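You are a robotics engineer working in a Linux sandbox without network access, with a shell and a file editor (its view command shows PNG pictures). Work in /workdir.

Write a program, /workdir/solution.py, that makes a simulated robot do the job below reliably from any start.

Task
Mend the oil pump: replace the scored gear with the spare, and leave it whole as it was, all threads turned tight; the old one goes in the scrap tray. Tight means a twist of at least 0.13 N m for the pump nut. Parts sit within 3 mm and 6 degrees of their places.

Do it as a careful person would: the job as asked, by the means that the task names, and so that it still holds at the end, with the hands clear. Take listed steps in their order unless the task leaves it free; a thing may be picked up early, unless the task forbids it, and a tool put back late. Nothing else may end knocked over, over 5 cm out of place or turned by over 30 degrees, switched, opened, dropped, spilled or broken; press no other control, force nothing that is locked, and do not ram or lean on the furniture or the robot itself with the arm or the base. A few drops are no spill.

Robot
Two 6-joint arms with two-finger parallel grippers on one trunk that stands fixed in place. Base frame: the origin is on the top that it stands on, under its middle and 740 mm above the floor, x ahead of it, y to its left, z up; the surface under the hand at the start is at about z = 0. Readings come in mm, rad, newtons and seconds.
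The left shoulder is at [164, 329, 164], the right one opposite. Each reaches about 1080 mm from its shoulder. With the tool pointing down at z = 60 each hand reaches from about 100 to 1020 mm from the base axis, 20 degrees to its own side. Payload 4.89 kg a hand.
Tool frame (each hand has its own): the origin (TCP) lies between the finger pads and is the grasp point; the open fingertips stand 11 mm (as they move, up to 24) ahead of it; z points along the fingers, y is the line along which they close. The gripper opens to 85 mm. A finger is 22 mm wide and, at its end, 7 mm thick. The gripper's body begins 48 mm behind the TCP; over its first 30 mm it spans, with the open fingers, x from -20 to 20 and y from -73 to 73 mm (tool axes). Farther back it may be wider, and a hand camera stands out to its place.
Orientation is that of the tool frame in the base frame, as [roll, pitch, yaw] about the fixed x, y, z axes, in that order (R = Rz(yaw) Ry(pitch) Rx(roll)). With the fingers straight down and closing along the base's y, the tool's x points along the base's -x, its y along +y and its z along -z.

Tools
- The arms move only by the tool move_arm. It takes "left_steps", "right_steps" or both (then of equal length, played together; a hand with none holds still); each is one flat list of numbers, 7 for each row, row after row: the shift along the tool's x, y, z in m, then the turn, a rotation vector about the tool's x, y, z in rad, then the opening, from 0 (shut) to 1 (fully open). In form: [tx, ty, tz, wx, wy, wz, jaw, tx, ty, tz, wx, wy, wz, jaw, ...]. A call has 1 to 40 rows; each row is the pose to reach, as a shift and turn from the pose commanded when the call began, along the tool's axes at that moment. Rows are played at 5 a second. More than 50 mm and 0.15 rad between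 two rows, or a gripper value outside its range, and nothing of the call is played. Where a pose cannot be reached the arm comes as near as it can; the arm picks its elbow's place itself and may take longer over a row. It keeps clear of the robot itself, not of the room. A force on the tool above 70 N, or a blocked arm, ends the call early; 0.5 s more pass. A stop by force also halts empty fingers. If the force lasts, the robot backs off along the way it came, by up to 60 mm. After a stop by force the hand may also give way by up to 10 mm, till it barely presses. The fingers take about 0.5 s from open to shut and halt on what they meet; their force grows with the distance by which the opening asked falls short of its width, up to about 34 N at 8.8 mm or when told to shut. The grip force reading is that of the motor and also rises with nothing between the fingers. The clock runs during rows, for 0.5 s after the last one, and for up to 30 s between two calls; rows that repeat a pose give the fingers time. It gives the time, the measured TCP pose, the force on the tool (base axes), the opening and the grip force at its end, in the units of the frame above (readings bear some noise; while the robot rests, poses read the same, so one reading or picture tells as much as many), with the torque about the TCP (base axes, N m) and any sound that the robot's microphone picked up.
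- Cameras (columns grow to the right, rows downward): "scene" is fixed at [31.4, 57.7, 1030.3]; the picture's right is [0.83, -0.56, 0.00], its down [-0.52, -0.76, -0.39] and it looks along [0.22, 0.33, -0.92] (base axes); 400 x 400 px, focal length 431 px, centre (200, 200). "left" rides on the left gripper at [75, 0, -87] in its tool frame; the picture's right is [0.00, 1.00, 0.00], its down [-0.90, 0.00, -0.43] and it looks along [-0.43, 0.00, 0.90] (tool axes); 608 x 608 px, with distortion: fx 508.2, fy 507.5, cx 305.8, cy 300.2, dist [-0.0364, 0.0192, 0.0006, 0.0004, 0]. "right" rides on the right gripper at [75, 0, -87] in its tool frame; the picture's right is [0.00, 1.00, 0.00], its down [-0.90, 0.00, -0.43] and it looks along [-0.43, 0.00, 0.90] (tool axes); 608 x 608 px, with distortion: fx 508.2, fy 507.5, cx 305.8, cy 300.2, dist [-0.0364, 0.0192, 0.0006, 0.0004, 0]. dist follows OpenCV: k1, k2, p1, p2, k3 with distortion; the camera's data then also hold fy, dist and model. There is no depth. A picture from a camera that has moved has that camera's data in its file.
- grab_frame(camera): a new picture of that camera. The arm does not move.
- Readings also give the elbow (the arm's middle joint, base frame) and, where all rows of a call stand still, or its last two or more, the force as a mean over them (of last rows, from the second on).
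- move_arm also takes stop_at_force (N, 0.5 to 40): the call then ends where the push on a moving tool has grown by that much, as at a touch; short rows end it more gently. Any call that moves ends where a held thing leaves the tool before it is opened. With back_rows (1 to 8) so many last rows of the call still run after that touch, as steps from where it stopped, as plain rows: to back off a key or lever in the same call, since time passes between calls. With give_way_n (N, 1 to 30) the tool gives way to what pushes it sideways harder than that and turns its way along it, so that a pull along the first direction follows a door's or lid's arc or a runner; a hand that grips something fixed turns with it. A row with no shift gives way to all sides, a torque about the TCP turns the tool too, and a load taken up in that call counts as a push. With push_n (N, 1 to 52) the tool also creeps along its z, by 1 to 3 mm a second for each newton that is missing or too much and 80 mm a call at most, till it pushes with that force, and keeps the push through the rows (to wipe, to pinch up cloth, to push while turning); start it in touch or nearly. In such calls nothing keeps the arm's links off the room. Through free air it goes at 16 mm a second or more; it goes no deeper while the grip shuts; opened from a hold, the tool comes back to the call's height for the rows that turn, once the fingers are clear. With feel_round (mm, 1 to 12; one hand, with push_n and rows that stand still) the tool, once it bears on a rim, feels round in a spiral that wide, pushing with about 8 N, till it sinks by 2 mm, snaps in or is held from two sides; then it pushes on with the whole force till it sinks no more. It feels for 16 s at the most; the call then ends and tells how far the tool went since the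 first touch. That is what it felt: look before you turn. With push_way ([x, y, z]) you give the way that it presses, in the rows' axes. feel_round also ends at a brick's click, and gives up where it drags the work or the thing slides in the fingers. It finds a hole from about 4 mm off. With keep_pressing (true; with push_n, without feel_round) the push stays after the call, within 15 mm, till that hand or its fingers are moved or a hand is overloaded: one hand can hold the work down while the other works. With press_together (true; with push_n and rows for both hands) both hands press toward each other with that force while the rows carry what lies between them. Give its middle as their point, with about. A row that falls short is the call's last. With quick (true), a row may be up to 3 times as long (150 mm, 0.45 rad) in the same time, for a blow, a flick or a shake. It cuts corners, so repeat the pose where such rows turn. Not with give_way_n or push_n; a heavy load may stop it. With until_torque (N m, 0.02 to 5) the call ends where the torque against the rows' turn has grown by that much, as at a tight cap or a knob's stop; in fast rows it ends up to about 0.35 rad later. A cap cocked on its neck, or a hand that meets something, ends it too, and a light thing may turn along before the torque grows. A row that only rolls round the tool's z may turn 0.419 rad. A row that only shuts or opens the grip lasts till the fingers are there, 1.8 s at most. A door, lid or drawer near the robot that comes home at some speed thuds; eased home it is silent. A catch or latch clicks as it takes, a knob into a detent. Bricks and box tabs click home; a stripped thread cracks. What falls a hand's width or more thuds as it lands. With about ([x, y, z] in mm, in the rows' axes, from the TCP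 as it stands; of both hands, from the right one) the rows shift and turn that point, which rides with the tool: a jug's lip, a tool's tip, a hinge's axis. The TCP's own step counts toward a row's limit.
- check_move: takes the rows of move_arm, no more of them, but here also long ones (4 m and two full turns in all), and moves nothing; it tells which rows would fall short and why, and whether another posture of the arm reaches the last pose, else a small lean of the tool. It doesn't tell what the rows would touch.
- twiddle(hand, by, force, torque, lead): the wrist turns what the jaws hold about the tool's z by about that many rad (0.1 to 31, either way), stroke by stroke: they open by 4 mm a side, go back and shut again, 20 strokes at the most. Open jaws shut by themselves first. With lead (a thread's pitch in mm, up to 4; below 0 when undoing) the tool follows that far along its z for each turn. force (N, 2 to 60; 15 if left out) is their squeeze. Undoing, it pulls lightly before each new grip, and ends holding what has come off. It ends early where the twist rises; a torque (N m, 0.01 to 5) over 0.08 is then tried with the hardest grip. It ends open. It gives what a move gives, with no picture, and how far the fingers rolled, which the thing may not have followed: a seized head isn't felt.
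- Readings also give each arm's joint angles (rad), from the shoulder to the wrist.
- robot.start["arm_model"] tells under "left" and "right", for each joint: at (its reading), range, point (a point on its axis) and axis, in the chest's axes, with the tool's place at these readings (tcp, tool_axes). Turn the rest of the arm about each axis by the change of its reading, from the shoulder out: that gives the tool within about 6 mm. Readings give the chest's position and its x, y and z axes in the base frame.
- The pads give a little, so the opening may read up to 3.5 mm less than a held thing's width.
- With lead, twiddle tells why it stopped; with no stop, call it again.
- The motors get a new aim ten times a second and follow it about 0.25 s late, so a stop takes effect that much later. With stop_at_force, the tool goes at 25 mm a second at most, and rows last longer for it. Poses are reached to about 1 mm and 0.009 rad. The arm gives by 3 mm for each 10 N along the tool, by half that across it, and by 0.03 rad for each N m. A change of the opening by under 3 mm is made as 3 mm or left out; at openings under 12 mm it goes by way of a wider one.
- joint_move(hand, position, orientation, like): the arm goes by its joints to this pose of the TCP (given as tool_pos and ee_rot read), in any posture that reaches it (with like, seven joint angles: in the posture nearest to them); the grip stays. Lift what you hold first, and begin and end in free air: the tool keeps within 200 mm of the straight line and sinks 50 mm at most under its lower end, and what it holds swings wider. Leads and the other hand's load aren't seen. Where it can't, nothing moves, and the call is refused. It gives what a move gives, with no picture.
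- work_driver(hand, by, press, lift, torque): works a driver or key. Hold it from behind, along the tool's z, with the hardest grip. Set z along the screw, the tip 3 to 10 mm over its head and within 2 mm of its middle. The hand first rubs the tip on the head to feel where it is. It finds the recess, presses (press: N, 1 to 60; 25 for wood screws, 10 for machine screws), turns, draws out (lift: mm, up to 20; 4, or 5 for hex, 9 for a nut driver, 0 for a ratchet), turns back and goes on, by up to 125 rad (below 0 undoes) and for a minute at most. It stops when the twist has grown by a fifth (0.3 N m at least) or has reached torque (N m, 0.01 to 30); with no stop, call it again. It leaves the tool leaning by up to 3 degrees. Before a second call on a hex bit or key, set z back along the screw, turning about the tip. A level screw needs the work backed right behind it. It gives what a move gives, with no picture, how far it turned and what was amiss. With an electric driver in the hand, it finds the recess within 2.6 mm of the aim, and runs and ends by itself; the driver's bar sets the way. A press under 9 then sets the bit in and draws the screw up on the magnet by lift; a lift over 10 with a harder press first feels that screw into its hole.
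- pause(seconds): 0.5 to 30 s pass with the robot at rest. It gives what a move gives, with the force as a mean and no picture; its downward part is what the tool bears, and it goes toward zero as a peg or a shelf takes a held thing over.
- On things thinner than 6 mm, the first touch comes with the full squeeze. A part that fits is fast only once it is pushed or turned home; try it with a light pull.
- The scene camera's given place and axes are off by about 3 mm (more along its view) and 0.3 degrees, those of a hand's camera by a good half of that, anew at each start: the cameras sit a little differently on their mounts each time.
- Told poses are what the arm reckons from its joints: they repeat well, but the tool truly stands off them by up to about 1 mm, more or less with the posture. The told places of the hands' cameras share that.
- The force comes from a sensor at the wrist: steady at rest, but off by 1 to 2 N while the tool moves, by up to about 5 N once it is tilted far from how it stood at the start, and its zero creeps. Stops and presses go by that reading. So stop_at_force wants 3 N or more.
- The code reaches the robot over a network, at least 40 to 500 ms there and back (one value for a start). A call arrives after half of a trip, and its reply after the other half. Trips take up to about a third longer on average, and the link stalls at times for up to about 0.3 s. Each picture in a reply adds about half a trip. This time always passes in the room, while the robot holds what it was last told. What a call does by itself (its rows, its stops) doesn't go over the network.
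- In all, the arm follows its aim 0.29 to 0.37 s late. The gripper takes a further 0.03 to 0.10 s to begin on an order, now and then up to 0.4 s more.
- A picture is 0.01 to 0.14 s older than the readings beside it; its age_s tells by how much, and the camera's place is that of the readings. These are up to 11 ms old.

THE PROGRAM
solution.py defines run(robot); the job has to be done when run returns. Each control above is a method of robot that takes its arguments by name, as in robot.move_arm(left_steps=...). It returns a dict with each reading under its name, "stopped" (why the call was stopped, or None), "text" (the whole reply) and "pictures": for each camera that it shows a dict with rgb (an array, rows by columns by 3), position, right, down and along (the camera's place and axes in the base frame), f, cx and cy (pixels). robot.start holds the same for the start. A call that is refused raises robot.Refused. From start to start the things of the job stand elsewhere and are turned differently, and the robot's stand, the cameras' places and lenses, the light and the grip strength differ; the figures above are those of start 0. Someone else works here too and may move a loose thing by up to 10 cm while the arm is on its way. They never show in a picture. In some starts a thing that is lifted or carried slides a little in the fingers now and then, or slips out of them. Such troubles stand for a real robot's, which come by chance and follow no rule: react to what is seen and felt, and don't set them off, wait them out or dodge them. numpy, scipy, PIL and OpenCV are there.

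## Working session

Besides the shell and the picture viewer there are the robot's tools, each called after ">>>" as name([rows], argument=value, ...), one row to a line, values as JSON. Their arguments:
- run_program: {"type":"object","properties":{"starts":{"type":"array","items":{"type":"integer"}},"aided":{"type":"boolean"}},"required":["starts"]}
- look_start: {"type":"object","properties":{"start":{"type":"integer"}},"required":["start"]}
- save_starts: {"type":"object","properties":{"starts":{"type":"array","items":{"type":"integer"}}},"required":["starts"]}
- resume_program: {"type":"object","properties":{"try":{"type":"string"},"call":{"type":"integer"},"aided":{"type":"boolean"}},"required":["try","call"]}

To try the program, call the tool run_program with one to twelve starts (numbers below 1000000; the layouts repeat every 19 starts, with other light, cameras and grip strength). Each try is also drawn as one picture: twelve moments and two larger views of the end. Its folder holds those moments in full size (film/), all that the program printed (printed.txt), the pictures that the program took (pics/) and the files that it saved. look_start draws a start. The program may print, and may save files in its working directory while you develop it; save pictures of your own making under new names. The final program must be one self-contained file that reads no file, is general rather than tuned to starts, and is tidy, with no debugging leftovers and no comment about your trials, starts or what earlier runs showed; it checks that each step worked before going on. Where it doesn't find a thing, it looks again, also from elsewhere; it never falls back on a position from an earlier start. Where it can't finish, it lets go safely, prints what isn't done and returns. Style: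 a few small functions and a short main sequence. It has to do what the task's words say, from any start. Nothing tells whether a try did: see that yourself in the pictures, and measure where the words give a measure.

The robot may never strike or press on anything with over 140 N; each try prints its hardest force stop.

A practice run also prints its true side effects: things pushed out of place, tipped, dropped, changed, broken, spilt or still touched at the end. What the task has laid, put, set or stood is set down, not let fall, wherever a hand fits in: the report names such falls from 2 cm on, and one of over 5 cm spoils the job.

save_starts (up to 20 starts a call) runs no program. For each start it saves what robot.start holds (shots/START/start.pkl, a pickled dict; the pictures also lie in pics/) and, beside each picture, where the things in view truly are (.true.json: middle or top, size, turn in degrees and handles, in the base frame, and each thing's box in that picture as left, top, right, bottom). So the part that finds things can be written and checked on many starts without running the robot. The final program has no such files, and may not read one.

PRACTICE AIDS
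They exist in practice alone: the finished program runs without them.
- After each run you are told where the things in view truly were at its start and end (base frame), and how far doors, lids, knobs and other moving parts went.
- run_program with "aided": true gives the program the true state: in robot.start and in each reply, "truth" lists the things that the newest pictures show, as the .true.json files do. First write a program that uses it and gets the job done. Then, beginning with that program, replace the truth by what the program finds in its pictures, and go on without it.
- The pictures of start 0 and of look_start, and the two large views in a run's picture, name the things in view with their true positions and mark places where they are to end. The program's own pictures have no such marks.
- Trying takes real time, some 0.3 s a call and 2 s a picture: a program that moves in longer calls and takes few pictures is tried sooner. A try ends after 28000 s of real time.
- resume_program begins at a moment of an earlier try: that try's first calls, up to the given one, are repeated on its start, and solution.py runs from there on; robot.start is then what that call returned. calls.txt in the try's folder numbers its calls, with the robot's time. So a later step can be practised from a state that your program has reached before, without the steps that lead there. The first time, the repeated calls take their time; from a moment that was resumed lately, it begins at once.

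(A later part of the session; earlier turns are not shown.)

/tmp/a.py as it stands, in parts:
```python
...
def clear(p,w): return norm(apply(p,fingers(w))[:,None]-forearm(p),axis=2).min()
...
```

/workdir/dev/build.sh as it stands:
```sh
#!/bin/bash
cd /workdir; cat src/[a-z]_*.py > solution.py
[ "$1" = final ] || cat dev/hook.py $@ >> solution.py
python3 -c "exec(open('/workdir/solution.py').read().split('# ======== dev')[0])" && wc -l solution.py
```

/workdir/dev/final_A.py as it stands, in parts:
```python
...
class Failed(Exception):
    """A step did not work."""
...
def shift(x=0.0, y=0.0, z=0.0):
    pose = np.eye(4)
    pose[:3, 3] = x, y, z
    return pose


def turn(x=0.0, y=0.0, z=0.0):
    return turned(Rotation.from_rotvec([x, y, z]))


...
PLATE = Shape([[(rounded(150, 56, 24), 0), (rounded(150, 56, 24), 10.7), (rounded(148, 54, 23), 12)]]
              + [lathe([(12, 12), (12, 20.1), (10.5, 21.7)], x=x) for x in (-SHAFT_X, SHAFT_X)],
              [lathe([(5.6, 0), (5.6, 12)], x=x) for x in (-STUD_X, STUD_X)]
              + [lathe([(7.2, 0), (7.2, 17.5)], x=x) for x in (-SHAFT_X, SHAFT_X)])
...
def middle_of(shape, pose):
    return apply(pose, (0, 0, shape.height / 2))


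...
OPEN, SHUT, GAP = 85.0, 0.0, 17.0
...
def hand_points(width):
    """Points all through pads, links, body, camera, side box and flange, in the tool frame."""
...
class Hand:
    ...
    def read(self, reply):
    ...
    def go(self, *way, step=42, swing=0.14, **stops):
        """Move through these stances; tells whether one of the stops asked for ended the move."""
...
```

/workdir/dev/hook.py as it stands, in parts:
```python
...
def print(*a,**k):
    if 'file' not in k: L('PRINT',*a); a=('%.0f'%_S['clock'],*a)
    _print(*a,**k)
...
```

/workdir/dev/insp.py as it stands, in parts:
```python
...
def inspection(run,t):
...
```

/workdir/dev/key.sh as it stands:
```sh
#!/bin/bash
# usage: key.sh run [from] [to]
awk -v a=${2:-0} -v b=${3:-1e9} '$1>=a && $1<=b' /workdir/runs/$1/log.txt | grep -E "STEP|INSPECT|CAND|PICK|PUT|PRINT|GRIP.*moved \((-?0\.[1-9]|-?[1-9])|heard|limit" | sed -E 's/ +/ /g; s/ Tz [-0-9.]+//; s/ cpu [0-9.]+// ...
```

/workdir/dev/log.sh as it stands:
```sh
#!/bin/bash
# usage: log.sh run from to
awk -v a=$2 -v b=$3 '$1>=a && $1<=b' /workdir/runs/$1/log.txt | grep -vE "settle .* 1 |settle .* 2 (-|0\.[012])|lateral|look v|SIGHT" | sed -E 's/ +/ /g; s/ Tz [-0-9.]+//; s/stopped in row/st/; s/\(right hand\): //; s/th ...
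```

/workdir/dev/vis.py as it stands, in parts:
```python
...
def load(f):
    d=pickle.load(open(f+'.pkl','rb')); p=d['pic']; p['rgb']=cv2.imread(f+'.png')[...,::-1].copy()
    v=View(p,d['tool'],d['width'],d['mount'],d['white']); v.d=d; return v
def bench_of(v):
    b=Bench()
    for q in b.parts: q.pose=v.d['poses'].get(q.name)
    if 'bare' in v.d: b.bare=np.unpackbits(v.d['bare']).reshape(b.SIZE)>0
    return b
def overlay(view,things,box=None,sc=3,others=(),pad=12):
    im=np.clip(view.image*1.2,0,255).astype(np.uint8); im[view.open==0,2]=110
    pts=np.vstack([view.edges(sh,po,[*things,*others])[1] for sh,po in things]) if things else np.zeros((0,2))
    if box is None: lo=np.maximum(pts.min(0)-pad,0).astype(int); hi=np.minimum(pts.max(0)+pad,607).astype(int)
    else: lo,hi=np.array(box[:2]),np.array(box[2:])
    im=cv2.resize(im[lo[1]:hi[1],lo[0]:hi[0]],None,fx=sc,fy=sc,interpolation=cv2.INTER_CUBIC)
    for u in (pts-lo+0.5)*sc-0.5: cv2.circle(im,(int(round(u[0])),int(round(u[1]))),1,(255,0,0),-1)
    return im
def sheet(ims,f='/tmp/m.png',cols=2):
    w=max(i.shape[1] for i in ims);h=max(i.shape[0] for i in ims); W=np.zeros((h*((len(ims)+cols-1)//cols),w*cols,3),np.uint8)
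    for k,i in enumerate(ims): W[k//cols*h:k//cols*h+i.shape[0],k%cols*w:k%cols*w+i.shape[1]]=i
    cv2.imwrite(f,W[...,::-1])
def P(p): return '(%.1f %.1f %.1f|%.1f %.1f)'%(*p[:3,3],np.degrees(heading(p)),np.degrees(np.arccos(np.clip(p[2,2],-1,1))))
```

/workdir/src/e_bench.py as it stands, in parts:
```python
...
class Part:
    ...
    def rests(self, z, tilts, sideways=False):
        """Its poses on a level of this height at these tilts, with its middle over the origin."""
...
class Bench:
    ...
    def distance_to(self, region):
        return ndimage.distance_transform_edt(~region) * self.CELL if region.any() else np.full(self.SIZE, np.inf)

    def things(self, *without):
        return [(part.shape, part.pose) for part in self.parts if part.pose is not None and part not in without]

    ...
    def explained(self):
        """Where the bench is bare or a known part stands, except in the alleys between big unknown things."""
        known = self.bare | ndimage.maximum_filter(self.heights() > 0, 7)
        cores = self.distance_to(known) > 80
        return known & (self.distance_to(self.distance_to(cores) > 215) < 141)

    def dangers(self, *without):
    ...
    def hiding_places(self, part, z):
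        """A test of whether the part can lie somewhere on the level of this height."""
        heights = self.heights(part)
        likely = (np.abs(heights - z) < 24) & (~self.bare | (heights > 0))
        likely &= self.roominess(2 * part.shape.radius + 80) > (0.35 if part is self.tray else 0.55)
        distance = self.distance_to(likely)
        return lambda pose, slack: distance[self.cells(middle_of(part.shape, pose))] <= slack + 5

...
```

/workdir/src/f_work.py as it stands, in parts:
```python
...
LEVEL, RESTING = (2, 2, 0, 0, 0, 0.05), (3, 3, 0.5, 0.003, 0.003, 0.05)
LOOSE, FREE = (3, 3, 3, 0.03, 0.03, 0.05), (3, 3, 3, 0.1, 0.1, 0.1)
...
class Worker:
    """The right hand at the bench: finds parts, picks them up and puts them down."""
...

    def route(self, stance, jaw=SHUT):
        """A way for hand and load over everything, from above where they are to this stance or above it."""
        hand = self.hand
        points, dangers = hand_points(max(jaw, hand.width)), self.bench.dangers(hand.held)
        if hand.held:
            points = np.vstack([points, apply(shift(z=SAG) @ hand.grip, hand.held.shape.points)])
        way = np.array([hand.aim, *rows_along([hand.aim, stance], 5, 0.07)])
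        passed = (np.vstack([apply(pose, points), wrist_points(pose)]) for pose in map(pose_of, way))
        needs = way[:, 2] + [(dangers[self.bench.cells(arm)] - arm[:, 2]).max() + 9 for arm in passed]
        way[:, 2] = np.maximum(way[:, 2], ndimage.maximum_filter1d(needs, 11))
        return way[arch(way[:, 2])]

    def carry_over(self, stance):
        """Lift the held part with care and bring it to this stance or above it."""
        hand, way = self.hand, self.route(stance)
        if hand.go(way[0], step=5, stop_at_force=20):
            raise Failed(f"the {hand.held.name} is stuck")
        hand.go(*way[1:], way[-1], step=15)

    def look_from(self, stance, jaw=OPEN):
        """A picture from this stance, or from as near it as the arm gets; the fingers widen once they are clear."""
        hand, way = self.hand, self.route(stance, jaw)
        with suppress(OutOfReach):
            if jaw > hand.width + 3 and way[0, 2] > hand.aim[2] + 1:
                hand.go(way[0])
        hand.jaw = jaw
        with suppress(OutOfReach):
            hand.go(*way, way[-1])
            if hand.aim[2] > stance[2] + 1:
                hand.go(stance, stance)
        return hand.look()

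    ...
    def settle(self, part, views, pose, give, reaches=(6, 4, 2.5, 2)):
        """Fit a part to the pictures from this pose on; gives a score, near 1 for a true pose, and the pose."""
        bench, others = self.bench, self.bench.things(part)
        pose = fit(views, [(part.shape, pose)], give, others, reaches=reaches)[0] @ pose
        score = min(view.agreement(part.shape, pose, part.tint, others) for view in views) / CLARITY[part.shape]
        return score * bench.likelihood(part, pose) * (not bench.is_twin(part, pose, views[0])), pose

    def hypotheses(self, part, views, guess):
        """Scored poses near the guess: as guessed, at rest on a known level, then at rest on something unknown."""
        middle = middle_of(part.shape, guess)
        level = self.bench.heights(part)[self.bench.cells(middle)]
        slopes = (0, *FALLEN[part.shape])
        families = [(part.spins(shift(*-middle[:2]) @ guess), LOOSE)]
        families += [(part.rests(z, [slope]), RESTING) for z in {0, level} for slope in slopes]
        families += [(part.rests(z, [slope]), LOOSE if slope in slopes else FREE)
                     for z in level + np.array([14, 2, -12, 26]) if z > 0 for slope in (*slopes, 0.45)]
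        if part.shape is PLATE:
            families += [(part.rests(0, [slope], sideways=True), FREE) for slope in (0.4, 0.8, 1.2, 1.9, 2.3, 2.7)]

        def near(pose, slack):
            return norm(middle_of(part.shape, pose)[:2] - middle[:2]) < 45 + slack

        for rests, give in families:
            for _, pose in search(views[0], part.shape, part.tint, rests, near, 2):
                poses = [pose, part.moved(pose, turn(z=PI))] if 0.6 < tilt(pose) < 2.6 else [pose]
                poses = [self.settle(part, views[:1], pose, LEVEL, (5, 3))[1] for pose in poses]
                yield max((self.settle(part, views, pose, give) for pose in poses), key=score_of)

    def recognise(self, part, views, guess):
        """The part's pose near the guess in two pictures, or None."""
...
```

```bash
cd /workdir; dev/log.sh 039_start4 160 300 190 | grep -v "settle.* 2 0\.[0-4]" | head -70
```

```text
 163.3 #91 move 14 (299.1 44.7 119.8) y3.58 w 16.7 F (-3.2 1.2 -0.5) 
 164.4 #92 move 2 (299.1 44.5 122.2) y3.59 w 16.7 F (-2.0 2.6 -2.4) 
 164.4 #93 choose 132 (210.01 -28.60 27.79 1.56 -0.00 0.00) w 16.7 cost 1.3 cpu 0.2
 166.3 #94 move 4 {'stop_at_force': 20} (299.7 44.0 142.5) y3.58 w 16.7 F (0.2 -0.4 -1.8) 
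 168.4 #95 move 18 (264.7 16.2 141.1) y2.80 w 0.0 F (0.6 -0.6 -1.1) st 7 the held thing left the tool heard: thud
 168.4 #95 PRINT Trouble: the first nut slipped out of the fingers
 169.3 #96 move 1 (264.5 15.9 169.8) y2.80 w 0.0 F (-0.3 -0.7 -0.5) 
 176.0 #98 move 26 (289.7 159.5 420.0) y0.05 w 84.7 F (0.3 1.7 -2.0) 
 176.0 #100 choose 33 (299.70 45.36 171.13 -0.01 0.00 -0.00) w 85.0 cost 0.0 cpu 0.1
 179.1 #101 move 9 (298.8 20.2 171.5) y-0.01 w 84.7 F (0.7 0.4 -1.1) 
 180.8 #103 move 4 (299.7 70.0 171.6) y-0.01 w 84.7 F (0.1 -0.6 -0.9) 
 180.8 #104 INSPECT first nut False (299.8 45.4 91.1|-122.5 0.6) T pump nut (285 16 16) yaw -34.0 tilt 0 d=(14.7 29.4 82.6) cpu 15.9
 199.3 #106 move 9 (288.7 160.2 419.9) y0.05 w 84.7 F (0.2 1.5 -2.7) 
 201.6 #109 move 6 (320.2 10.5 359.6) y0.05 w 84.7 F (-0.1 2.3 -2.3) 
 205.0 #112 move 12 (328.8 300.4 349.8) y-1.34 w 84.7 F (0.7 1.6 -1.4) 
 205.0 #113 CAND first nut (189.6 -167.4 0.0|-18.0 0.0) (284.3 14.3 15.1|168.0 180.0) (342.2 111.0 92.9|-0.0 98.5) cpu 7.2
 205.0 #114 choose 33 (189.60 -167.40 120.00 0.51 -0.00 0.00) w 85.0 cost 0.0 cpu 0.2
 217.7 #115 move 19 (200.7 -189.9 121.3) y0.51 w 84.7 F (-0.5 0.5 -0.8) 
 219.4 #117 move 4 (177.5 -145.3 120.4) y0.51 w 84.7 F (0.2 -0.6 -0.9) 
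 219.4 #118 INSPECT first nut False None cpu 15.1
 219.4 #119 choose 33 (284.26 14.31 120.00 0.51 -0.00 0.00) w 85.0 cost 0.0 cpu 0.1
 236.7 #120 move 7 (296.2 -7.8 120.4) y0.51 w 84.7 F (-0.1 -0.4 -0.5) 
 238.4 #122 move 4 (272.0 36.1 120.2) y0.51 w 84.7 F (0.2 -0.4 -0.8) 
 238.4 #123 settle first nut 2 1.07 (284.9 15.4 6.9|26.4 0.1)
 238.4 #123 INSPECT first nut True (284.9 15.4 6.9|26.4 0.0) T pump nut (285 16 16) yaw -34.0 tilt 0 d=(-0.1 -0.6 -1.6) cpu 3.9
 238.4 #124 choose 936 (284.68 12.43 34.61 1.51 -0.15 0.00) w 19 cost 0.7 cpu 0.4
 247.1 #125 move 11 (284.5 4.4 89.1) y1.51 w 35.7 F (-0.1 0.0 -0.7) 
 248.3 #127 move 1 (283.3 6.4 79.5) y1.51 w 35.7 F (-0.3 0.5 -0.3) 
 251.7 #128 move 12 {'stop_at_force': 7} (284.1 12.7 37.1) y1.51 w 35.7 F (-0.3 0.4 0.6) st 12 touch
 251.7 #128 PRINT Trouble: the fingers met something on their way to the first nut
 253.2 #129 move 4 (283.9 12.5 169.8) y1.51 w 35.7 F (-0.1 0.5 -0.9) 
 258.1 #131 move 18 (289.3 159.8 419.9) y0.05 w 85.3 F (0.6 2.1 -2.1) 
 258.1 #133 choose 33 (284.20 16.18 120.00 -0.01 0.00 -0.00) w 85.0 cost 0.0 cpu 0.1
 261.5 #134 move 11 (283.7 -9.3 120.8) y-0.01 w 85.3 F (0.1 -0.5 0.0) 
 263.3 #136 move 4 (283.6 41.1 119.2) y-0.01 w 85.3 F (-0.6 -0.3 -1.0) 
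 263.3 #137 settle first nut 2 0.97 (285.0 14.9 7.4|26.9 0.5)
 263.3 #137 INSPECT first nut True (285.0 14.9 7.4|26.9 0.0) T pump nut (285 16 16) yaw -34.0 tilt 0 d=(-0.0 -1.1 -1.1) cpu 0.9
 263.3 #138 choose 936 (284.48 6.01 34.21 -1.62 0.15 0.00) w 19 cost 1.2 cpu 0.4
 268.4 #139 move 16 (279.6 38.8 118.9) y-0.75 w 43.9 F (3.2 3.9 1.0) st 10 the force on the tool passed its limit at 88 N (the readings are from after th stops so far: 1, the hardest at 88 N
 268.4 #139 PRINT Trouble: the arm was st 10 the force on the tool passed its limit at 88 N (the readings are from after the stop)
 270.2 #140 move 2 (279.2 39.3 118.8) y-0.75 w 61.2 F (-0.1 1.1 -1.4) stops so far: 1, the hardest at 88 N
 271.3 #141 move 2 (278.0 39.5 169.5) y-0.75 w 61.2 F (0.0 -0.2 -1.3) stops so far: 1, the hardest at 88 N
 274.4 #143 move 10 (287.4 162.9 418.6) y0.04 w 85.3 F (0.7 0.7 -1.6) stops so far: 1, the hardest at 88 N
 274.4 #145 choose 33 (284.96 14.90 120.00 1.03 -0.00 0.00) w 85.0 cost 0.0 cpu 0.1
 278.3 #146 move 13 (306.9 1.9 119.8) y1.03 w 85.3 F (0.4 0.3 -0.6) stops so far: 1, the hardest at 88 N
 280.1 #148 move 4 (263.5 28.1 119.9) y1.03 w 85.3 F (-0.5 -0.5 -1.5) stops so far: 1, the hardest at 88 N
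 280.1 #149 settle first nut 2 1.04 (284.3 15.2 8.0|26.9 0.9)
 280.1 #149 INSPECT first nut True (284.3 15.2 8.0|26.9 0.0) T pump nut (285 16 16) yaw -34.0 tilt 0 d=(-0.7 -0.8 -0.5) cpu 1.1
 280.1 #150 choose 936 (283.96 9.23 35.88 1.52 -0.00 0.00) w 19 cost 1.1 cpu 0.5
 284.8 #151 move 6 (284.3 9.5 91.2) y1.52 w 36.4 F (-0.7 0.1 -0.9) stops so far: 1, the hardest at 88 N
 286.0 #153 move 1 (283.2 9.0 80.9) y1.51 w 36.4 F (-0.3 -0.6 -0.5) stops so far: 1, the hardest at 88 N
 289.2 #154 move 12 {'stop_at_force': 7} (284.0 9.3 36.4) y1.51 w 36.4 F (0.0 -0.9 -1.0) stops so far: 1, the hardest at 88 N
 290.5 #155 move 2 (283.8 9.5 37.4) y1.51 w 19.7 F (-0.8 -1.1 2.5) stops so far: 1, the hardest at 88 N
 290.5 #155 PICK first nut (284.4 15.3 8.0|26.9 0.0) T pump nut (285 16 16) yaw -34.0 tilt 0 d=(-0.6 -0.7 -0.5) w 19.7
 290.5 #156 choose 132 (257.95 -47.80 29.46 1.56 -0.00 0.00) w 19.7 cost 0.6 cpu 0.2
 295.4 #157 move 19 {'stop_at_force': 20} (283.8 8.5 126.9) y1.51 w 19.7 F (-0.1 -0.8 -1.2) stops so far: 1, the hardest at 88 N
 298.2 #158 move 10 (257.5 -47.9 44.4) y1.56 w 19.7 F (0.1 -0.5 -0.4) stops so far: 1, the hardest at 88 N
 299.4 #159 move 2 {'stop_at_force': 7} (257.3 -48.3 34.2) y1.56 w 19.7 F (-0.5 -0.2 -0.2) stops so far: 1, the hardest at 88 N
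```

```bash
cd /workdir && dev/key.sh 039_start9 355 760 | cut -c1-150; for t in 1396 1593 1874; do echo; awk -v t=$t '$1>=t-45 && $1<=t+1' runs/039_start9/log.txt | grep -v "settle\|look v" | tail -6 | sed -E 's/ +/ /g' | cut -c1-200; done
```

```text
 358.5 #194 PICK end plate (300.4 106.1 70.8|89.9 0.0) T pump end plate (300 105 81) yaw -90.0 tilt 0 d=(0.4 1.1 0.7) w 55.9
 364.5 #197 PRINT INJECTED drop of end plate at (297.6 243.6 115.7|89.9 0.0)
 364.5 #197 PRINT Trouble: the end plate slipped out of the fingers
 375.5 #206 INSPECT end plate False (300.4 106.1 70.8|89.9 0.0) T scored gear (300 89 59) yaw -72.0 tilt 0 d=(0.4 17.1 22.7)
 414.8 #215 CAND end plate (300.8 105.3 69.0|-87.1 0.0) (295.5 155.5 69.0|-81.3 0.0) (199.4 101.9 21.7|-151.0 180.0)
 433.2 #220 INSPECT end plate False None
 467.9 #225 INSPECT end plate False None
 503.7 #231 INSPECT end plate False None
 534.9 #240 CAND end plate (283.5 258.7 -0.0|-69.7 0.0) (297.1 58.3 69.0|-87.1 0.0) (298.7 114.4 69.0|-87.1 0.0)
 550.4 #245 INSPECT end plate False None
 585.5 #250 INSPECT end plate False None
 620.2 #255 INSPECT end plate False None
 661.9 #264 CAND end plate (298.7 102.8 69.0|-87.1 0.0) (458.4 101.8 -0.0|-81.3 0.0) (332.1 -156.7 21.7|98.7 180.0)
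 679.8 #269 INSPECT end plate False None
 714.7 #274 INSPECT end plate False None
 750.1 #279 INSPECT end plate False None
 750.1 #279 PRINT Trouble: the end plate is nowhere to be seen

1375.0 #455 move 7 (480.0 130.7 360.4) y-0.46 w 85.1 F (-0.7 1.2 0.2) Tz 0.03 
1379.8 #458 move 17 (260.2 -1.2 359.9) y1.52 w 85.1 F (0.8 1.2 0.7) Tz -0.08 
1379.8 #459 CAND end plate (736.2 -24.9 21.7|-92.9 180.0) cpu 11.0
1379.8 #460 choose 33 (736.23 -24.85 160.98 1.03 -0.00 0.00) w 85.0 cost 0.0 cpu 0.1
1396.1 #461 move 15 (692.9 -31.0 179.5) y1.09 w 85.1 F (0.6 1.7 1.0) Tz -0.02 stopped in row 15 (right hand): the arm was blocked (hand on something outside); the commanded pose is now the the right w
1396.1 #461 PRINT Trouble: the arm was stopped in row 15 (right hand): the arm was blocked (hand on something outside); the commanded pose is now the measured one

1571.2 #512 move 7 (479.8 129.9 360.7) y-0.46 w 85.1 F (-1.0 0.9 -0.1) Tz 0.0 hardest press of base, trunk or arm so far: 92 N stops so far: 1
1576.2 #515 move 17 (260.0 0.4 360.4) y1.52 w 85.1 F (0.6 1.7 1.0) Tz -0.06 hardest press of base, trunk or arm so far: 92 N stops so far: 1
1576.2 #516 CAND end plate (739.6 105.8 21.7|-92.9 180.0) cpu 12.5
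1576.2 #517 choose 33 (739.60 105.78 160.98 1.03 -0.00 0.00) w 85.0 cost 0.0 cpu 0.1
1593.4 #518 move 16 (707.1 85.9 182.3) y1.09 w 85.1 F (0.3 1.2 0.4) Tz -0.01 stopped in row 16 (right hand): the arm was blocked; the commanded pose is now the measured one the right wrist leant on so
1593.4 #518 PRINT Trouble: the arm was stopped in row 16 (right hand): the arm was blocked; the commanded pose is now the measured one

1858.3 #642 move 17 (260.5 -0.7 359.6) y1.52 w 85.1 F (0.6 1.4 1.1) Tz -0.05 hardest press of base, trunk or arm so far: 100 N stops so far: 2
1858.3 #643 CAND end plate (736.3 -6.8 21.7|-92.9 180.0) (736.5 -51.1 21.7|-92.9 180.0) (345.1 175.1 90.7|-92.9 180.0) cpu 10.3
1858.3 #644 choose 33 (736.29 -6.83 160.98 1.55 -0.00 0.00) w 85.0 cost 0.0 cpu 0.1
1873.9 #645 move 15 (700.4 -4.3 176.1) y1.56 w 85.1 F (0.8 1.2 0.6) Tz -0.02 stopped in row 15 (right hand): the arm was blocked (hand on something outside); the commanded pose is now the the right wr
1873.9 #645 PRINT Trouble: the arm was stopped in row 15 (right hand): the arm was blocked (hand on something outside); the commanded pose is now the measured one
1874.9 #646 move 1 (700.3 -4.3 176.2) y1.56 w 85.1 F (0.8 1.4 0.7) Tz -0.02 hardest press of base, trunk or arm so far: 119 N stops so far: 3
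```

View /workdir/runs/039_start9/film.png

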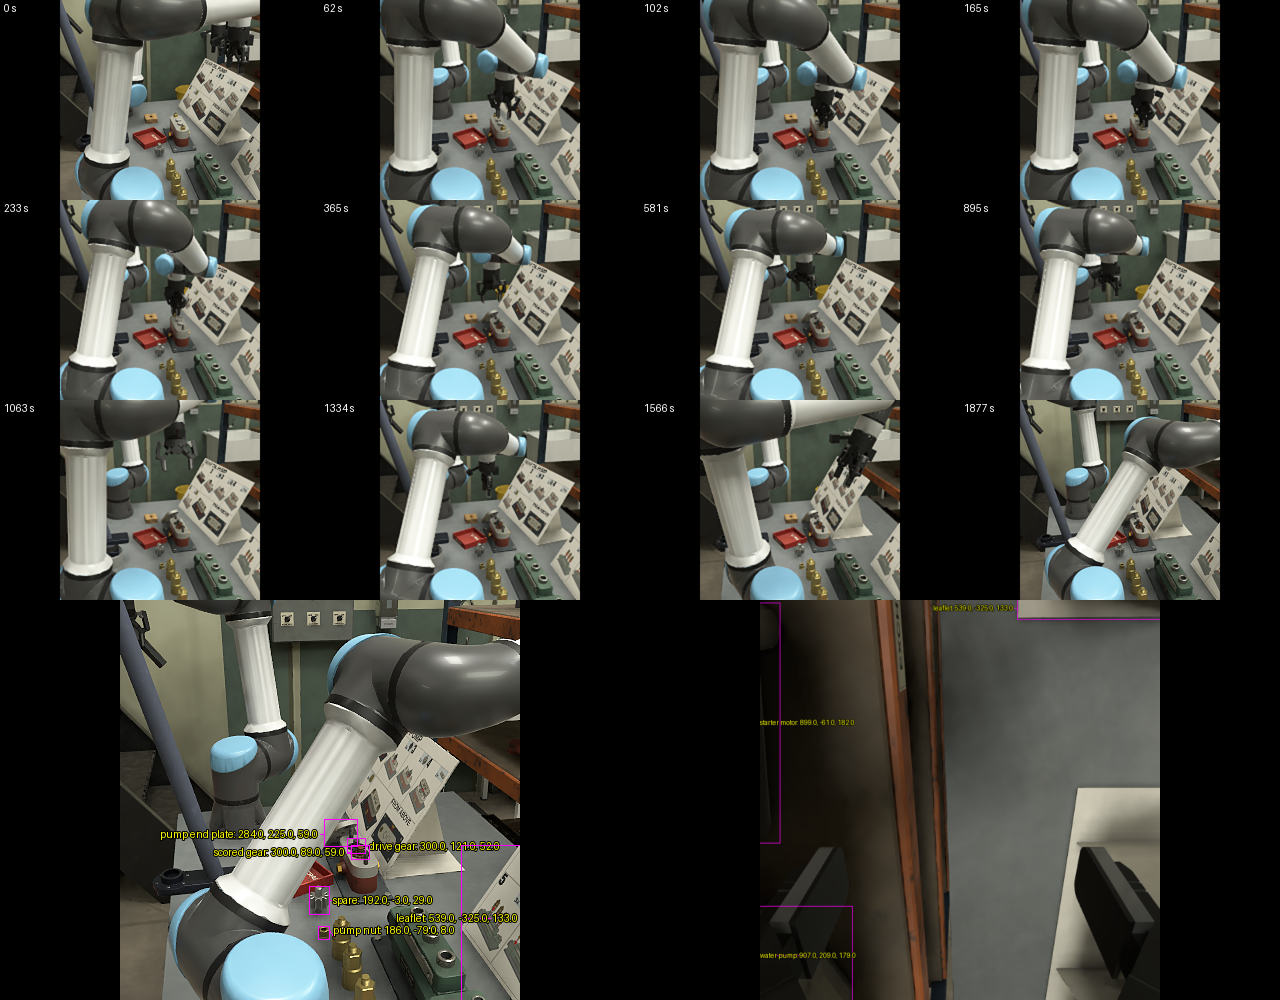

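```bash
cd /workdir && python3 - <<'EOF'
def sub(path, old, new, count=1):
    s=open(path).read()
    assert s.count(old)==count, (path, old, s.count(old))
    open(path,'w').write(s.replace(old,new))
# far edge of the map
sub('src/e_bench.py','''        cores = self.distance_to(known) > 80
''','''        cores = self.distance_to(known) > 80
        cores[-1] = True  # all beyond the map's far edge is unknown, too
''')
# route for every opening on the way
sub('src/f_work.py','''    def route(self, stance, jaw=SHUT):
        """A way for hand and load over everything, from above where they are to this stance or above it."""
        hand = self.hand
        points, dangers = hand_points(max(jaw, hand.width)), self.bench.dangers(hand.held)
''','''    def route(self, stance, jaw):
        """A way for hand and load over everything, to this stance or above it, while the fingers go to an opening."""
        hand, dangers = self.hand, self.bench.dangers(self.hand.held)
        points = np.unique(np.vstack([hand_points(width) for width in np.linspace(hand.width, jaw, 4)]), axis=0)
''')
sub('src/f_work.py','hand, way = self.hand, self.route(stance)\n','hand, way = self.hand, self.route(stance, self.hand.width)\n')
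sub('src/f_work.py','''the fingers widen once they are clear."""''','''the fingers move once they are clear."""''')
sub('src/f_work.py','if jaw > hand.width + 3 and way','if abs(jaw - hand.width) > 3 and way')
sub('src/f_work.py','''            if hand.aim[2] > stance[2] + 1:
                hand.go(stance, stance)
''','''            if hand.aim[2] > stance[2] + 1 and hand.go(stance, stance, step=5, stop_at_force=12):
                raise Failed("the hand met something on its way down")
''')
sub('src/f_work.py','''            families += [(part.rests(0, [slope], sideways=True), FREE) for slope in (0.4, 0.8, 1.2, 1.9, 2.3, 2.7)]
''','''            families += [(part.rests(0, [slope], sideways), FREE)
                         for slope in (0.4, 0.8, 1.2, 1.9, 2.3, 2.7) for sideways in (False, True)]
''')
EOF
cat dev/maps.py | head -30
cat > /tmp/t1.py <<'EOF'
exec(open('/workdir/dev/insp.py').read().split("if __name__")[0])
ims=[]
for t,g in ((467.9,(295.5,155.5)),(550.4,(283.5,258.7))):
    vs,name,pose,l,sc=inspection('039_start9',t); b=bench_of(vs[0]); b.parts[0].pose=np.eye(4)
    print([(x['centre'],x['tilt'],x['yaw']) for x in vs[0].d['truth'] if 'plate' in x['name']])
    w=Worker.__new__(Worker); w.bench=b
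    t0=time.time(); p=w.recognise(b.plate,vs,shift(*g)@turn(z=-1.3))
    print(t,None if p is None else (P(p),middle_of(PLATE,p).round(1),round(w.settle(b.plate,vs,p,LEVEL)[0],2)),round(time.time()-t0))
    ims.append(overlay(vs[1],[(PLATE,p)] if p is not None else [],box=(0,0,608,608),sc=1,others=b.things(b.plate))[::2,::2].copy())
for run in ('039_start9','037_start3','037_start4','037_start15','034_start19','037_start10'):
    v=load(sorted(glob.glob(f'/workdir/runs/{run}/v*.pkl'))[-2][:-4]); b=bench_of(v); b.parts[0].pose=np.eye(4)
    im=np.zeros((*b.SIZE,3),np.uint8); im[...,0]=b.bare*110; im[...,1]=b.explained()*130
    far=[]
    for part in (b.plate,b.nuts[0],b.tray):
        ok=b.hiding_places(part,0); m=np.array([[ok(shift(*p)@shift(z=0),0) for p in r] for r in b.places[::4,::4]])
        far.append(b.places[::4,::4][m][:,0].max())
        if part is b.nuts[0]: im[::4,::4][m]=255
    print(run,'farthest x searched',far); ims.append(im[::-1,::-1].copy())
sheet(ims,cols=4)
EOF
OMP_NUM_THREADS=1 python3 /tmp/t1.py
```

```text
exec(open('/workdir/dev/vis.py').read())
import re
def rebuild(run,t):
    d='/workdir/runs/'+run+'/'; b=None; group=[]; groups=[]; last=None
    for l in open(d+'log.txt'):
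        if not re.match(r' *[\d.]+ #',l): continue
        if float(l.split()[0])>t: break
        m=re.search(r'look (v\d+)',l)
        if m:
            last=m.group(1); tool=pickle.load(open(d+last+'.pkl','rb'))['tool']
            if tool[2,3]>300: group.append(last)
            elif group: groups.append(group); group=[]
        if ('CAND' in l or 'STEP' in l) and group: groups.append(group); group=[]
    b=bench_of(load(d+last))
    for g in groups: b.note_bare([load(d+n) for n in g])
    return b
def draw(b,*without):
    dg=b.dangers(*without); im=cv2.applyColorMap((dg/270*255).astype(np.uint8),cv2.COLORMAP_JET)[...,::-1].copy(); im[dg==0]=255
    im=cv2.resize(im[::-1,::-1],None,fx=2,fy=2,interpolation=cv2.INTER_NEAREST)
    for x in range(-100,800,100):
        for y in range(-400,700,100):
            i,j=b.cells(np.array([x,y])); cv2.circle(im,(int(2*(359-j)),int(2*(299-i))),4 if x==0 and y==0 else 2,(0,0,0),-1)
    return im
def mark(b,im,p,c=(255,0,255)):
    i,j=b.cells(np.array(p)); cv2.circle(im,(int(2*(359-j)),int(2*(299-i))),5,c,2)
[([284.0, 225.0, 59.0], 44, -83.0)]
467.9 None 38
[([284.0, 225.0, 59.0], 44, -83.0)]
550.4 ('(287.1 219.1 52.0|96.7 43.8)', array([284.9, 226.3,  59.9]), np.float64(0.87)) 14
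039_start9 farthest x searched [np.float64(414.0), np.float64(450.0), np.float64(486.0)]
037_start3 farthest x searched [np.float64(450.0), np.float64(510.0), np.float64(534.0)]
037_start4 farthest x searched [np.float64(402.0), np.float64(462.0), np.float64(510.0)]
037_start15 farthest x searched [np.float64(462.0), np.float64(474.0), np.float64(510.0)]
034_start19 farthest x searched [np.float64(486.0), np.float64(498.0), np.float64(534.0)]
037_start10 farthest x searched [np.float64(474.0), np.float64(498.0), np.float64(534.0)]
```

View /tmp/m.png

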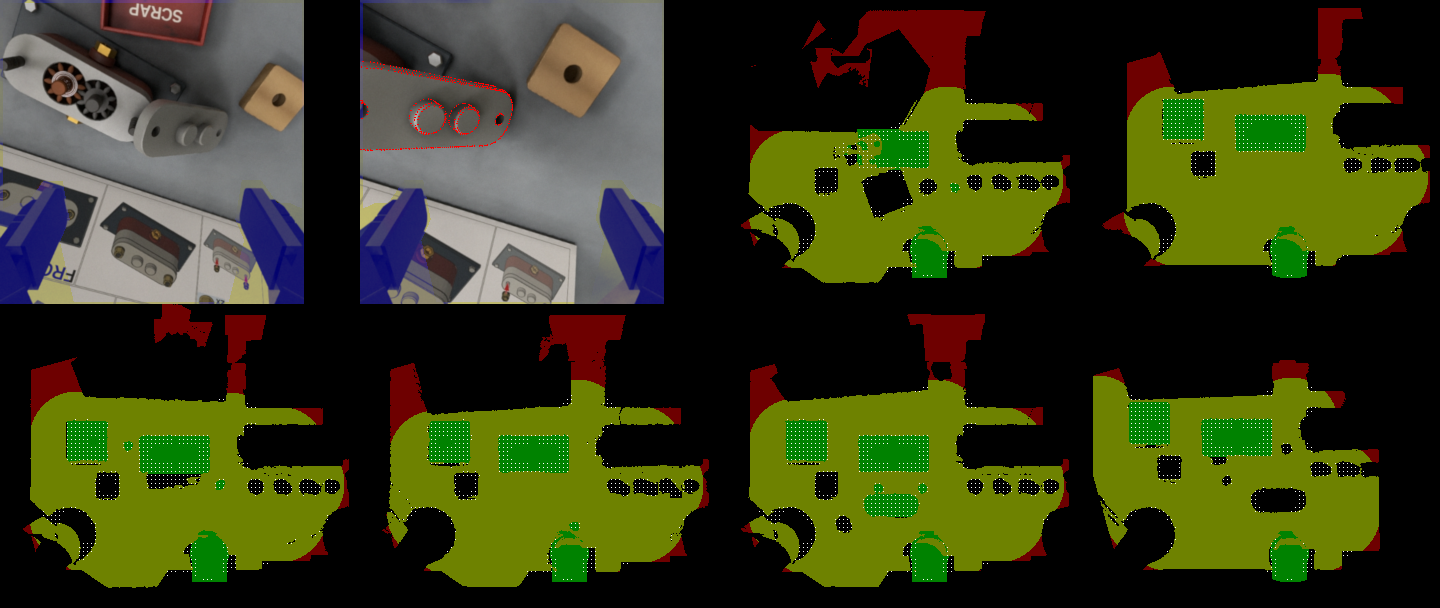

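```bash
cd /workdir && dev/build.sh final && cp solution.py dev/final_B.py && awk 'length>120{print FILENAME": "FNR}' solution.py; grep -c "pickle\|truth\|imwrite\|INJECT" solution.py; diff dev/final_A.py dev/final_B.py | grep -c '^[<>]'
```

```text
1415 solution.py
0
41
```

>>> run_program(starts=[53,54,55,56,57,58,59,60,61,62])

```text
start 53: the program ran to its end; ended at 1140 s after 556 calls; force stops 0; side effects: none; picture: runs/040_start53/film.png
truly, at the start (base frame, mm): spare middle [337.0, 253.0, 29.0], turned 134.0 degrees; pump end plate middle [300.0, 105.0, 81.0], turned -90.0 degrees; pump nut middle [300.0, 165.0, 90.0], turned -90.0 degrees; pump nut middle [300.0, 45.0, 90.0], turned -90.0 degrees; scrap tray top [340.0, 365.0, 4.0], turned -90.0 degrees; leaflet middle [531.0, 214.0, 133.0], turned -86.0 degrees; scrap tray middle [340.0, 365.0, 13.0], turned -90.0 degrees; shop rag middle [908.0, 429.0, 154.0], its own corners [[905.0, 324.0, 143.0], [894.0, 427.0, 141.0], [935.0, 545.0, 141.0], [872.0, 419.0, 141.0]], 42% lying open; leaflet middle [539.0, -325.0, 133.0], turned -90.0 degrees
truly, at the end (base frame, mm): pump end plate middle [300.0, 105.0, 81.0], turned -90.0 degrees; pump nut middle [300.0, 165.0, 90.0], turned -164.0 degrees; pump nut middle [300.0, 45.0, 90.0], turned -161.0 degrees; scored gear middle [335.0, 350.0, 33.0], turned -74.0 degrees; scrap tray top [340.0, 365.0, 4.0], turned -90.0 degrees; gear block middle [210.0, 305.0, 12.0], turned -90.0 degrees; leaflet middle [531.0, 214.0, 133.0], turned -86.0 degrees; scrap tray middle [340.0, 365.0, 13.0], turned -90.0 degrees
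Trouble: the spare gear does not stand up
The pump is mended.

start 54: the program ran to its end; ended at 757 s after 441 calls; force stops 0; side effects: none; picture: runs/040_start54/film.png
truly, at the start (base frame, mm): spare middle [457.0, 158.0, 29.0], turned -30.0 degrees; pump end plate middle [350.0, 55.0, 81.0], turned -90.0 degrees; pump nut middle [350.0, 115.0, 90.0], turned -90.0 degrees; pump nut middle [350.0, -5.0, 90.0], turned -90.0 degrees; scrap tray top [390.0, 315.0, 4.0], turned -90.0 degrees; leaflet middle [643.0, 64.0, 133.0], turned -89.0 degrees; starter motor middle [949.0, -111.0, 182.0], turned -100.0 degrees; leaflet middle [589.0, -375.0, 133.0], turned -90.0 degrees; outlet holder middle [255.0, -190.0, 40.0], turned -90.0 degrees
truly, at the end (base frame, mm): pump end plate middle [350.0, 55.0, 81.0], turned -90.0 degrees; pump nut middle [350.0, 115.0, 90.0], turned -163.0 degrees; pump nut middle [350.0, -5.0, 90.0], turned -160.0 degrees; scored gear middle [385.0, 301.0, 33.0], turned -80.0 degrees; scrap tray top [390.0, 315.0, 4.0], turned -90.0 degrees; gear block middle [260.0, 255.0, 12.0], turned -90.0 degrees; scrap tray middle [390.0, 315.0, 13.0], turned -90.0 degrees; leaflet middle [643.0, 64.0, 133.0], turned -89.0 degrees; outlet holder middle [255.0, -190.0, 40.0], turned -90.0 degrees
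The pump is mended.

start 55: the program ran to its end; ended at 965 s after 445 calls; force stops 0; side effects: none; picture: runs/040_start55/film.png
truly, at the start (base frame, mm): spare middle [447.0, 34.0, 29.0], turned -21.0 degrees; pump end plate middle [350.0, 55.0, 81.0], turned -90.0 degrees; pump nut middle [350.0, 115.0, 90.0], turned -90.0 degrees; pump nut middle [350.0, -5.0, 90.0], turned -90.0 degrees; scrap tray top [373.0, 248.0, 4.0], turned -4.0 degrees; leaflet middle [617.0, 125.0, 133.0], turned -83.0 degrees; scrap tray middle [373.0, 248.0, 13.0], turned -4.0 degrees; leaflet middle [589.0, -375.0, 133.0], turned -90.0 degrees; gear block middle [260.0, 255.0, 12.0], turned -90.0 degrees; starter motor middle [949.0, -111.0, 182.0], turned -100.0 degrees
truly, at the end (base frame, mm): pump end plate middle [350.0, 55.0, 81.0], turned -90.0 degrees; pump nut middle [350.0, 115.0, 90.0], turned -162.0 degrees; pump nut middle [350.0, -5.0, 90.0], turned -159.0 degrees; scored gear middle [367.0, 236.0, 33.0], turned -78.0 degrees; scrap tray top [373.0, 248.0, 4.0], turned -4.0 degrees; scrap tray middle [373.0, 248.0, 13.0], turned -4.0 degrees; gear block middle [260.0, 255.0, 12.0], turned -90.0 degrees; leaflet middle [617.0, 125.0, 133.0], turned -83.0 degrees; outlet holder middle [255.0, -190.0, 40.0], turned -90.0 degrees
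The pump is mended.

start 56: the program ran to its end; ended at 839 s after 465 calls; force stops 0; side effects: none; picture: runs/040_start56/film.png
truly, at the start (base frame, mm): spare middle [180.0, 319.0, 29.0], turned 167.0 degrees; pump end plate middle [350.0, 55.0, 81.0], turned -90.0 degrees; pump nut middle [350.0, 115.0, 90.0], turned -90.0 degrees; pump nut middle [350.0, -5.0, 90.0], turned -90.0 degrees; scrap tray top [374.0, 226.0, 4.0], turned -161.0 degrees; leaflet middle [601.0, 216.0, 133.0], turned -98.0 degrees; starter motor middle [949.0, -111.0, 182.0], turned -100.0 degrees; leaflet middle [589.0, -375.0, 133.0], turned -90.0 degrees; scrap tray middle [374.0, 226.0, 13.0], turned -161.0 degrees; outlet holder middle [255.0, -190.0, 40.0], turned -90.0 degrees
truly, at the end (base frame, mm): pump end plate middle [350.0, 55.0, 81.0], turned -90.0 degrees; pump nut middle [350.0, 115.0, 90.0], turned 171.0 degrees; pump nut middle [350.0, -5.0, 90.0], turned -162.0 degrees; scored gear middle [368.0, 213.0, 33.0], turned -78.0 degrees; scrap tray top [374.0, 226.0, 4.0], turned -161.0 degrees; scrap tray middle [374.0, 226.0, 13.0], turned -161.0 degrees; gear block middle [260.0, 255.0, 12.0], turned -90.0 degrees; leaflet middle [601.0, 216.0, 133.0], turned -98.0 degrees; outlet holder middle [255.0, -190.0, 40.0], turned -90.0 degrees
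Trouble: the second nut is no longer where it was
The pump is mended.

start 57: the program ran to its end; ended at 1037 s after 505 calls; force stops 0; side effects: none; picture: runs/040_start57/film.png
truly, at the start (base frame, mm): pump end plate middle [300.0, 105.0, 81.0], turned -90.0 degrees; pump nut middle [300.0, 165.0, 90.0], turned -90.0 degrees; pump nut middle [300.0, 45.0, 90.0], turned -90.0 degrees; scrap tray top [340.0, 365.0, 4.0], turned -90.0 degrees; leaflet middle [571.0, 225.0, 133.0], turned -86.0 degrees; scrap tray middle [340.0, 365.0, 13.0], turned -90.0 degrees; outlet holder middle [205.0, -140.0, 40.0], turned -90.0 degrees; outlet holder middle [205.0, -215.0, 40.0], turned -90.0 degrees
truly, at the end (base frame, mm): pump end plate middle [301.0, 105.0, 81.0], turned -90.0 degrees; pump nut middle [300.0, 165.0, 90.0], turned -131.0 degrees; pump nut middle [300.0, 45.0, 90.0], turned -159.0 degrees; scored gear middle [334.0, 350.0, 33.0], turned -74.0 degrees; scrap tray top [340.0, 365.0, 4.0], turned -90.0 degrees; gear block middle [210.0, 305.0, 12.0], turned -90.0 degrees; scrap tray middle [340.0, 365.0, 13.0], turned -90.0 degrees; leaflet middle [571.0, 225.0, 133.0], turned -86.0 degrees; outlet holder middle [205.0, -140.0, 40.0], turned -90.0 degrees
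Trouble: the fingers missed the spare gear
Trouble: the spare gear slipped out of the fingers
The pump is mended.

start 58: the program ran to its end; ended at 953 s after 480 calls; force stops 0; side effects: none; picture: runs/040_start58/film.png
truly, at the start (base frame, mm): spare middle [245.0, 124.0, 29.0], turned 112.0 degrees; pump end plate middle [350.0, 55.0, 81.0], turned -90.0 degrees; pump nut middle [350.0, 115.0, 90.0], turned -90.0 degrees; pump nut middle [350.0, -5.0, 90.0], turned -90.0 degrees; scrap tray top [390.0, 315.0, 4.0], turned -90.0 degrees; leaflet middle [603.0, 126.0, 133.0], turned -85.0 degrees; leaflet middle [589.0, -375.0, 133.0], turned -90.0 degrees; starter motor middle [949.0, -111.0, 182.0], turned -100.0 degrees; scrap tray middle [390.0, 315.0, 13.0], turned -90.0 degrees; shop rag middle [958.0, 379.0, 154.0], its own corners [[955.0, 274.0, 143.0], [944.0, 377.0, 141.0], [985.0, 495.0, 141.0], [922.0, 369.0, 141.0]], 42% lying open
truly, at the end (base frame, mm): pump end plate middle [350.0, 55.0, 81.0], turned -90.0 degrees; pump nut middle [350.0, 115.0, 90.0], turned -160.0 degrees; pump nut middle [350.0, -5.0, 90.0], turned -133.0 degrees; scored gear middle [385.0, 305.0, 33.0], turned -80.0 degrees; scrap tray top [390.0, 315.0, 4.0], turned -90.0 degrees; outlet holder middle [255.0, -190.0, 40.0], turned -90.0 degrees; leaflet middle [603.0, 126.0, 133.0], turned -85.0 degrees; outlet holder middle [255.0, -265.0, 40.0], turned -90.0 degrees; gear block middle [260.0, 255.0, 12.0], turned -90.0 degrees; scrap tray middle [390.0, 315.0, 13.0], turned -90.0 degrees
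The pump is mended.

start 59: the program ran to its end; ended at 832 s after 455 calls; force stops 0; side effects: none; picture: runs/040_start59/film.png
truly, at the start (base frame, mm): spare middle [120.0, 152.0, 29.0], turned 74.0 degrees; pump end plate middle [350.0, 55.0, 81.0], turned -90.0 degrees; pump nut middle [350.0, 115.0, 90.0], turned -90.0 degrees; scrap tray top [397.0, 212.0, 4.0], turned -95.0 degrees; leaflet middle [616.0, 116.0, 133.0], turned -82.0 degrees; scrap tray middle [397.0, 212.0, 13.0], turned -95.0 degrees; leaflet middle [589.0, -375.0, 133.0], turned -90.0 degrees; gear block middle [260.0, 255.0, 12.0], turned -90.0 degrees; starter motor middle [949.0, -111.0, 182.0], turned -100.0 degrees; outlet holder middle [255.0, -190.0, 40.0], turned -90.0 degrees
truly, at the end (base frame, mm): pump end plate middle [351.0, 55.0, 81.0], turned -90.0 degrees; pump nut middle [350.0, 115.0, 90.0], turned -158.0 degrees; pump nut middle [350.0, -5.0, 90.0], turned -160.0 degrees; scored gear middle [391.0, 198.0, 33.0], turned -84.0 degrees; scrap tray top [397.0, 212.0, 4.0], turned -95.0 degrees; outlet holder middle [255.0, -190.0, 40.0], turned -90.0 degrees; scrap tray middle [397.0, 212.0, 13.0], turned -95.0 degrees; leaflet middle [616.0, 116.0, 133.0], turned -82.0 degrees; outlet holder middle [255.0, -265.0, 40.0], turned -90.0 degrees; gear block middle [260.0, 255.0, 12.0], turned -90.0 degrees
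Trouble: the end plate slipped out of the fingers
The pump is mended.

start 60: the program ran to its end; ended at 890 s after 433 calls; force stops 0; side effects: none; picture: runs/040_start60/film.png
truly, at the start (base frame, mm): spare middle [365.0, 206.0, 29.0], turned 144.0 degrees; pump end plate middle [350.0, 55.0, 81.0], turned -90.0 degrees; pump nut middle [350.0, 115.0, 90.0], turned -90.0 degrees; pump nut middle [350.0, -5.0, 90.0], turned -90.0 degrees; scrap tray top [390.0, 315.0, 4.0], turned -90.0 degrees; leaflet middle [574.0, 135.0, 133.0], turned -86.0 degrees; outlet holder middle [255.0, -190.0, 40.0], turned -90.0 degrees; leaflet middle [589.0, -375.0, 133.0], turned -90.0 degrees; outlet holder middle [255.0, -265.0, 40.0], turned -90.0 degrees; scrap tray middle [390.0, 315.0, 13.0], turned -90.0 degrees
truly, at the end (base frame, mm): pump end plate middle [350.0, 55.0, 81.0], turned -90.0 degrees; pump nut middle [350.0, 115.0, 90.0], turned -158.0 degrees; pump nut middle [350.0, -5.0, 90.0], turned -161.0 degrees; scored gear middle [384.0, 301.0, 33.0], turned -79.0 degrees; scrap tray top [390.0, 315.0, 4.0], turned -90.0 degrees; outlet holder middle [255.0, -190.0, 40.0], turned -90.0 degrees; leaflet middle [574.0, 135.0, 133.0], turned -86.0 degrees; outlet holder middle [255.0, -265.0, 40.0], turned -90.0 degrees; gear block middle [260.0, 255.0, 12.0], turned -90.0 degrees; scrap tray middle [390.0, 315.0, 13.0], turned -90.0 degrees
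The pump is mended.

start 61: the program ran to its end; ended at 1124 s after 492 calls; force stops 0; side effects: none; picture: runs/040_start61/film.png
truly, at the start (base frame, mm): spare middle [155.0, 32.0, 29.0], turned 165.0 degrees; pump end plate middle [300.0, 105.0, 81.0], turned -90.0 degrees; pump nut middle [300.0, 165.0, 90.0], turned -90.0 degrees; pump nut middle [300.0, 45.0, 90.0], turned -90.0 degrees; leaflet middle [563.0, 161.0, 133.0], turned -92.0 degrees; starter motor middle [900.0, -60.0, 182.0], turned -100.0 degrees; leaflet middle [539.0, -325.0, 133.0], turned -90.0 degrees; water pump middle [907.0, 210.0, 179.0], turned -70.0 degrees; scrap tray middle [340.0, 365.0, 13.0], turned -90.0 degrees
truly, at the end (base frame, mm): pump end plate middle [299.0, 105.0, 81.0], turned -90.0 degrees; pump nut middle [300.0, 165.0, 90.0], turned -157.0 degrees; pump nut middle [300.0, 45.0, 90.0], turned -129.0 degrees; scored gear middle [334.0, 352.0, 33.0], turned -76.0 degrees; scrap tray top [340.0, 365.0, 4.0], turned -90.0 degrees; outlet holder middle [205.0, -140.0, 40.0], turned -90.0 degrees; leaflet middle [563.0, 161.0, 133.0], turned -92.0 degrees; outlet holder middle [205.0, -215.0, 40.0], turned -90.0 degrees; gear block middle [210.0, 305.0, 12.0], turned -90.0 degrees; scrap tray middle [340.0, 365.0, 13.0], turned -90.0 degrees
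Trouble: the fingers missed the spare gear
The pump is mended.

start 62: the program ran to its end; ended at 865 s after 446 calls; force stops 0; side effects: none; picture: runs/040_start62/film.png
truly, at the start (base frame, mm): spare middle [353.0, 226.0, 29.0], turned 123.0 degrees; pump end plate middle [250.0, 105.0, 81.0], turned -90.0 degrees; pump nut middle [250.0, 165.0, 90.0], turned -90.0 degrees; pump nut middle [250.0, 45.0, 90.0], turned -90.0 degrees; leaflet middle [525.0, 211.0, 133.0], turned -97.0 degrees; outlet holder middle [155.0, -140.0, 40.0], turned -90.0 degrees
truly, at the end (base frame, mm): pump end plate middle [249.0, 105.0, 81.0], turned -90.0 degrees; pump nut middle [250.0, 165.0, 90.0], turned -165.0 degrees; pump nut middle [250.0, 45.0, 90.0], turned -165.0 degrees; scored gear middle [288.0, 351.0, 33.0], turned -70.0 degrees; scrap tray top [290.0, 365.0, 4.0], turned -90.0 degrees; gear block middle [160.0, 305.0, 12.0], turned -90.0 degrees; scrap tray middle [290.0, 365.0, 13.0], turned -90.0 degrees; leaflet middle [525.0, 211.0, 133.0], turned -97.0 degrees; outlet holder middle [155.0, -140.0, 40.0], turned -90.0 degrees
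The pump is mended.
```

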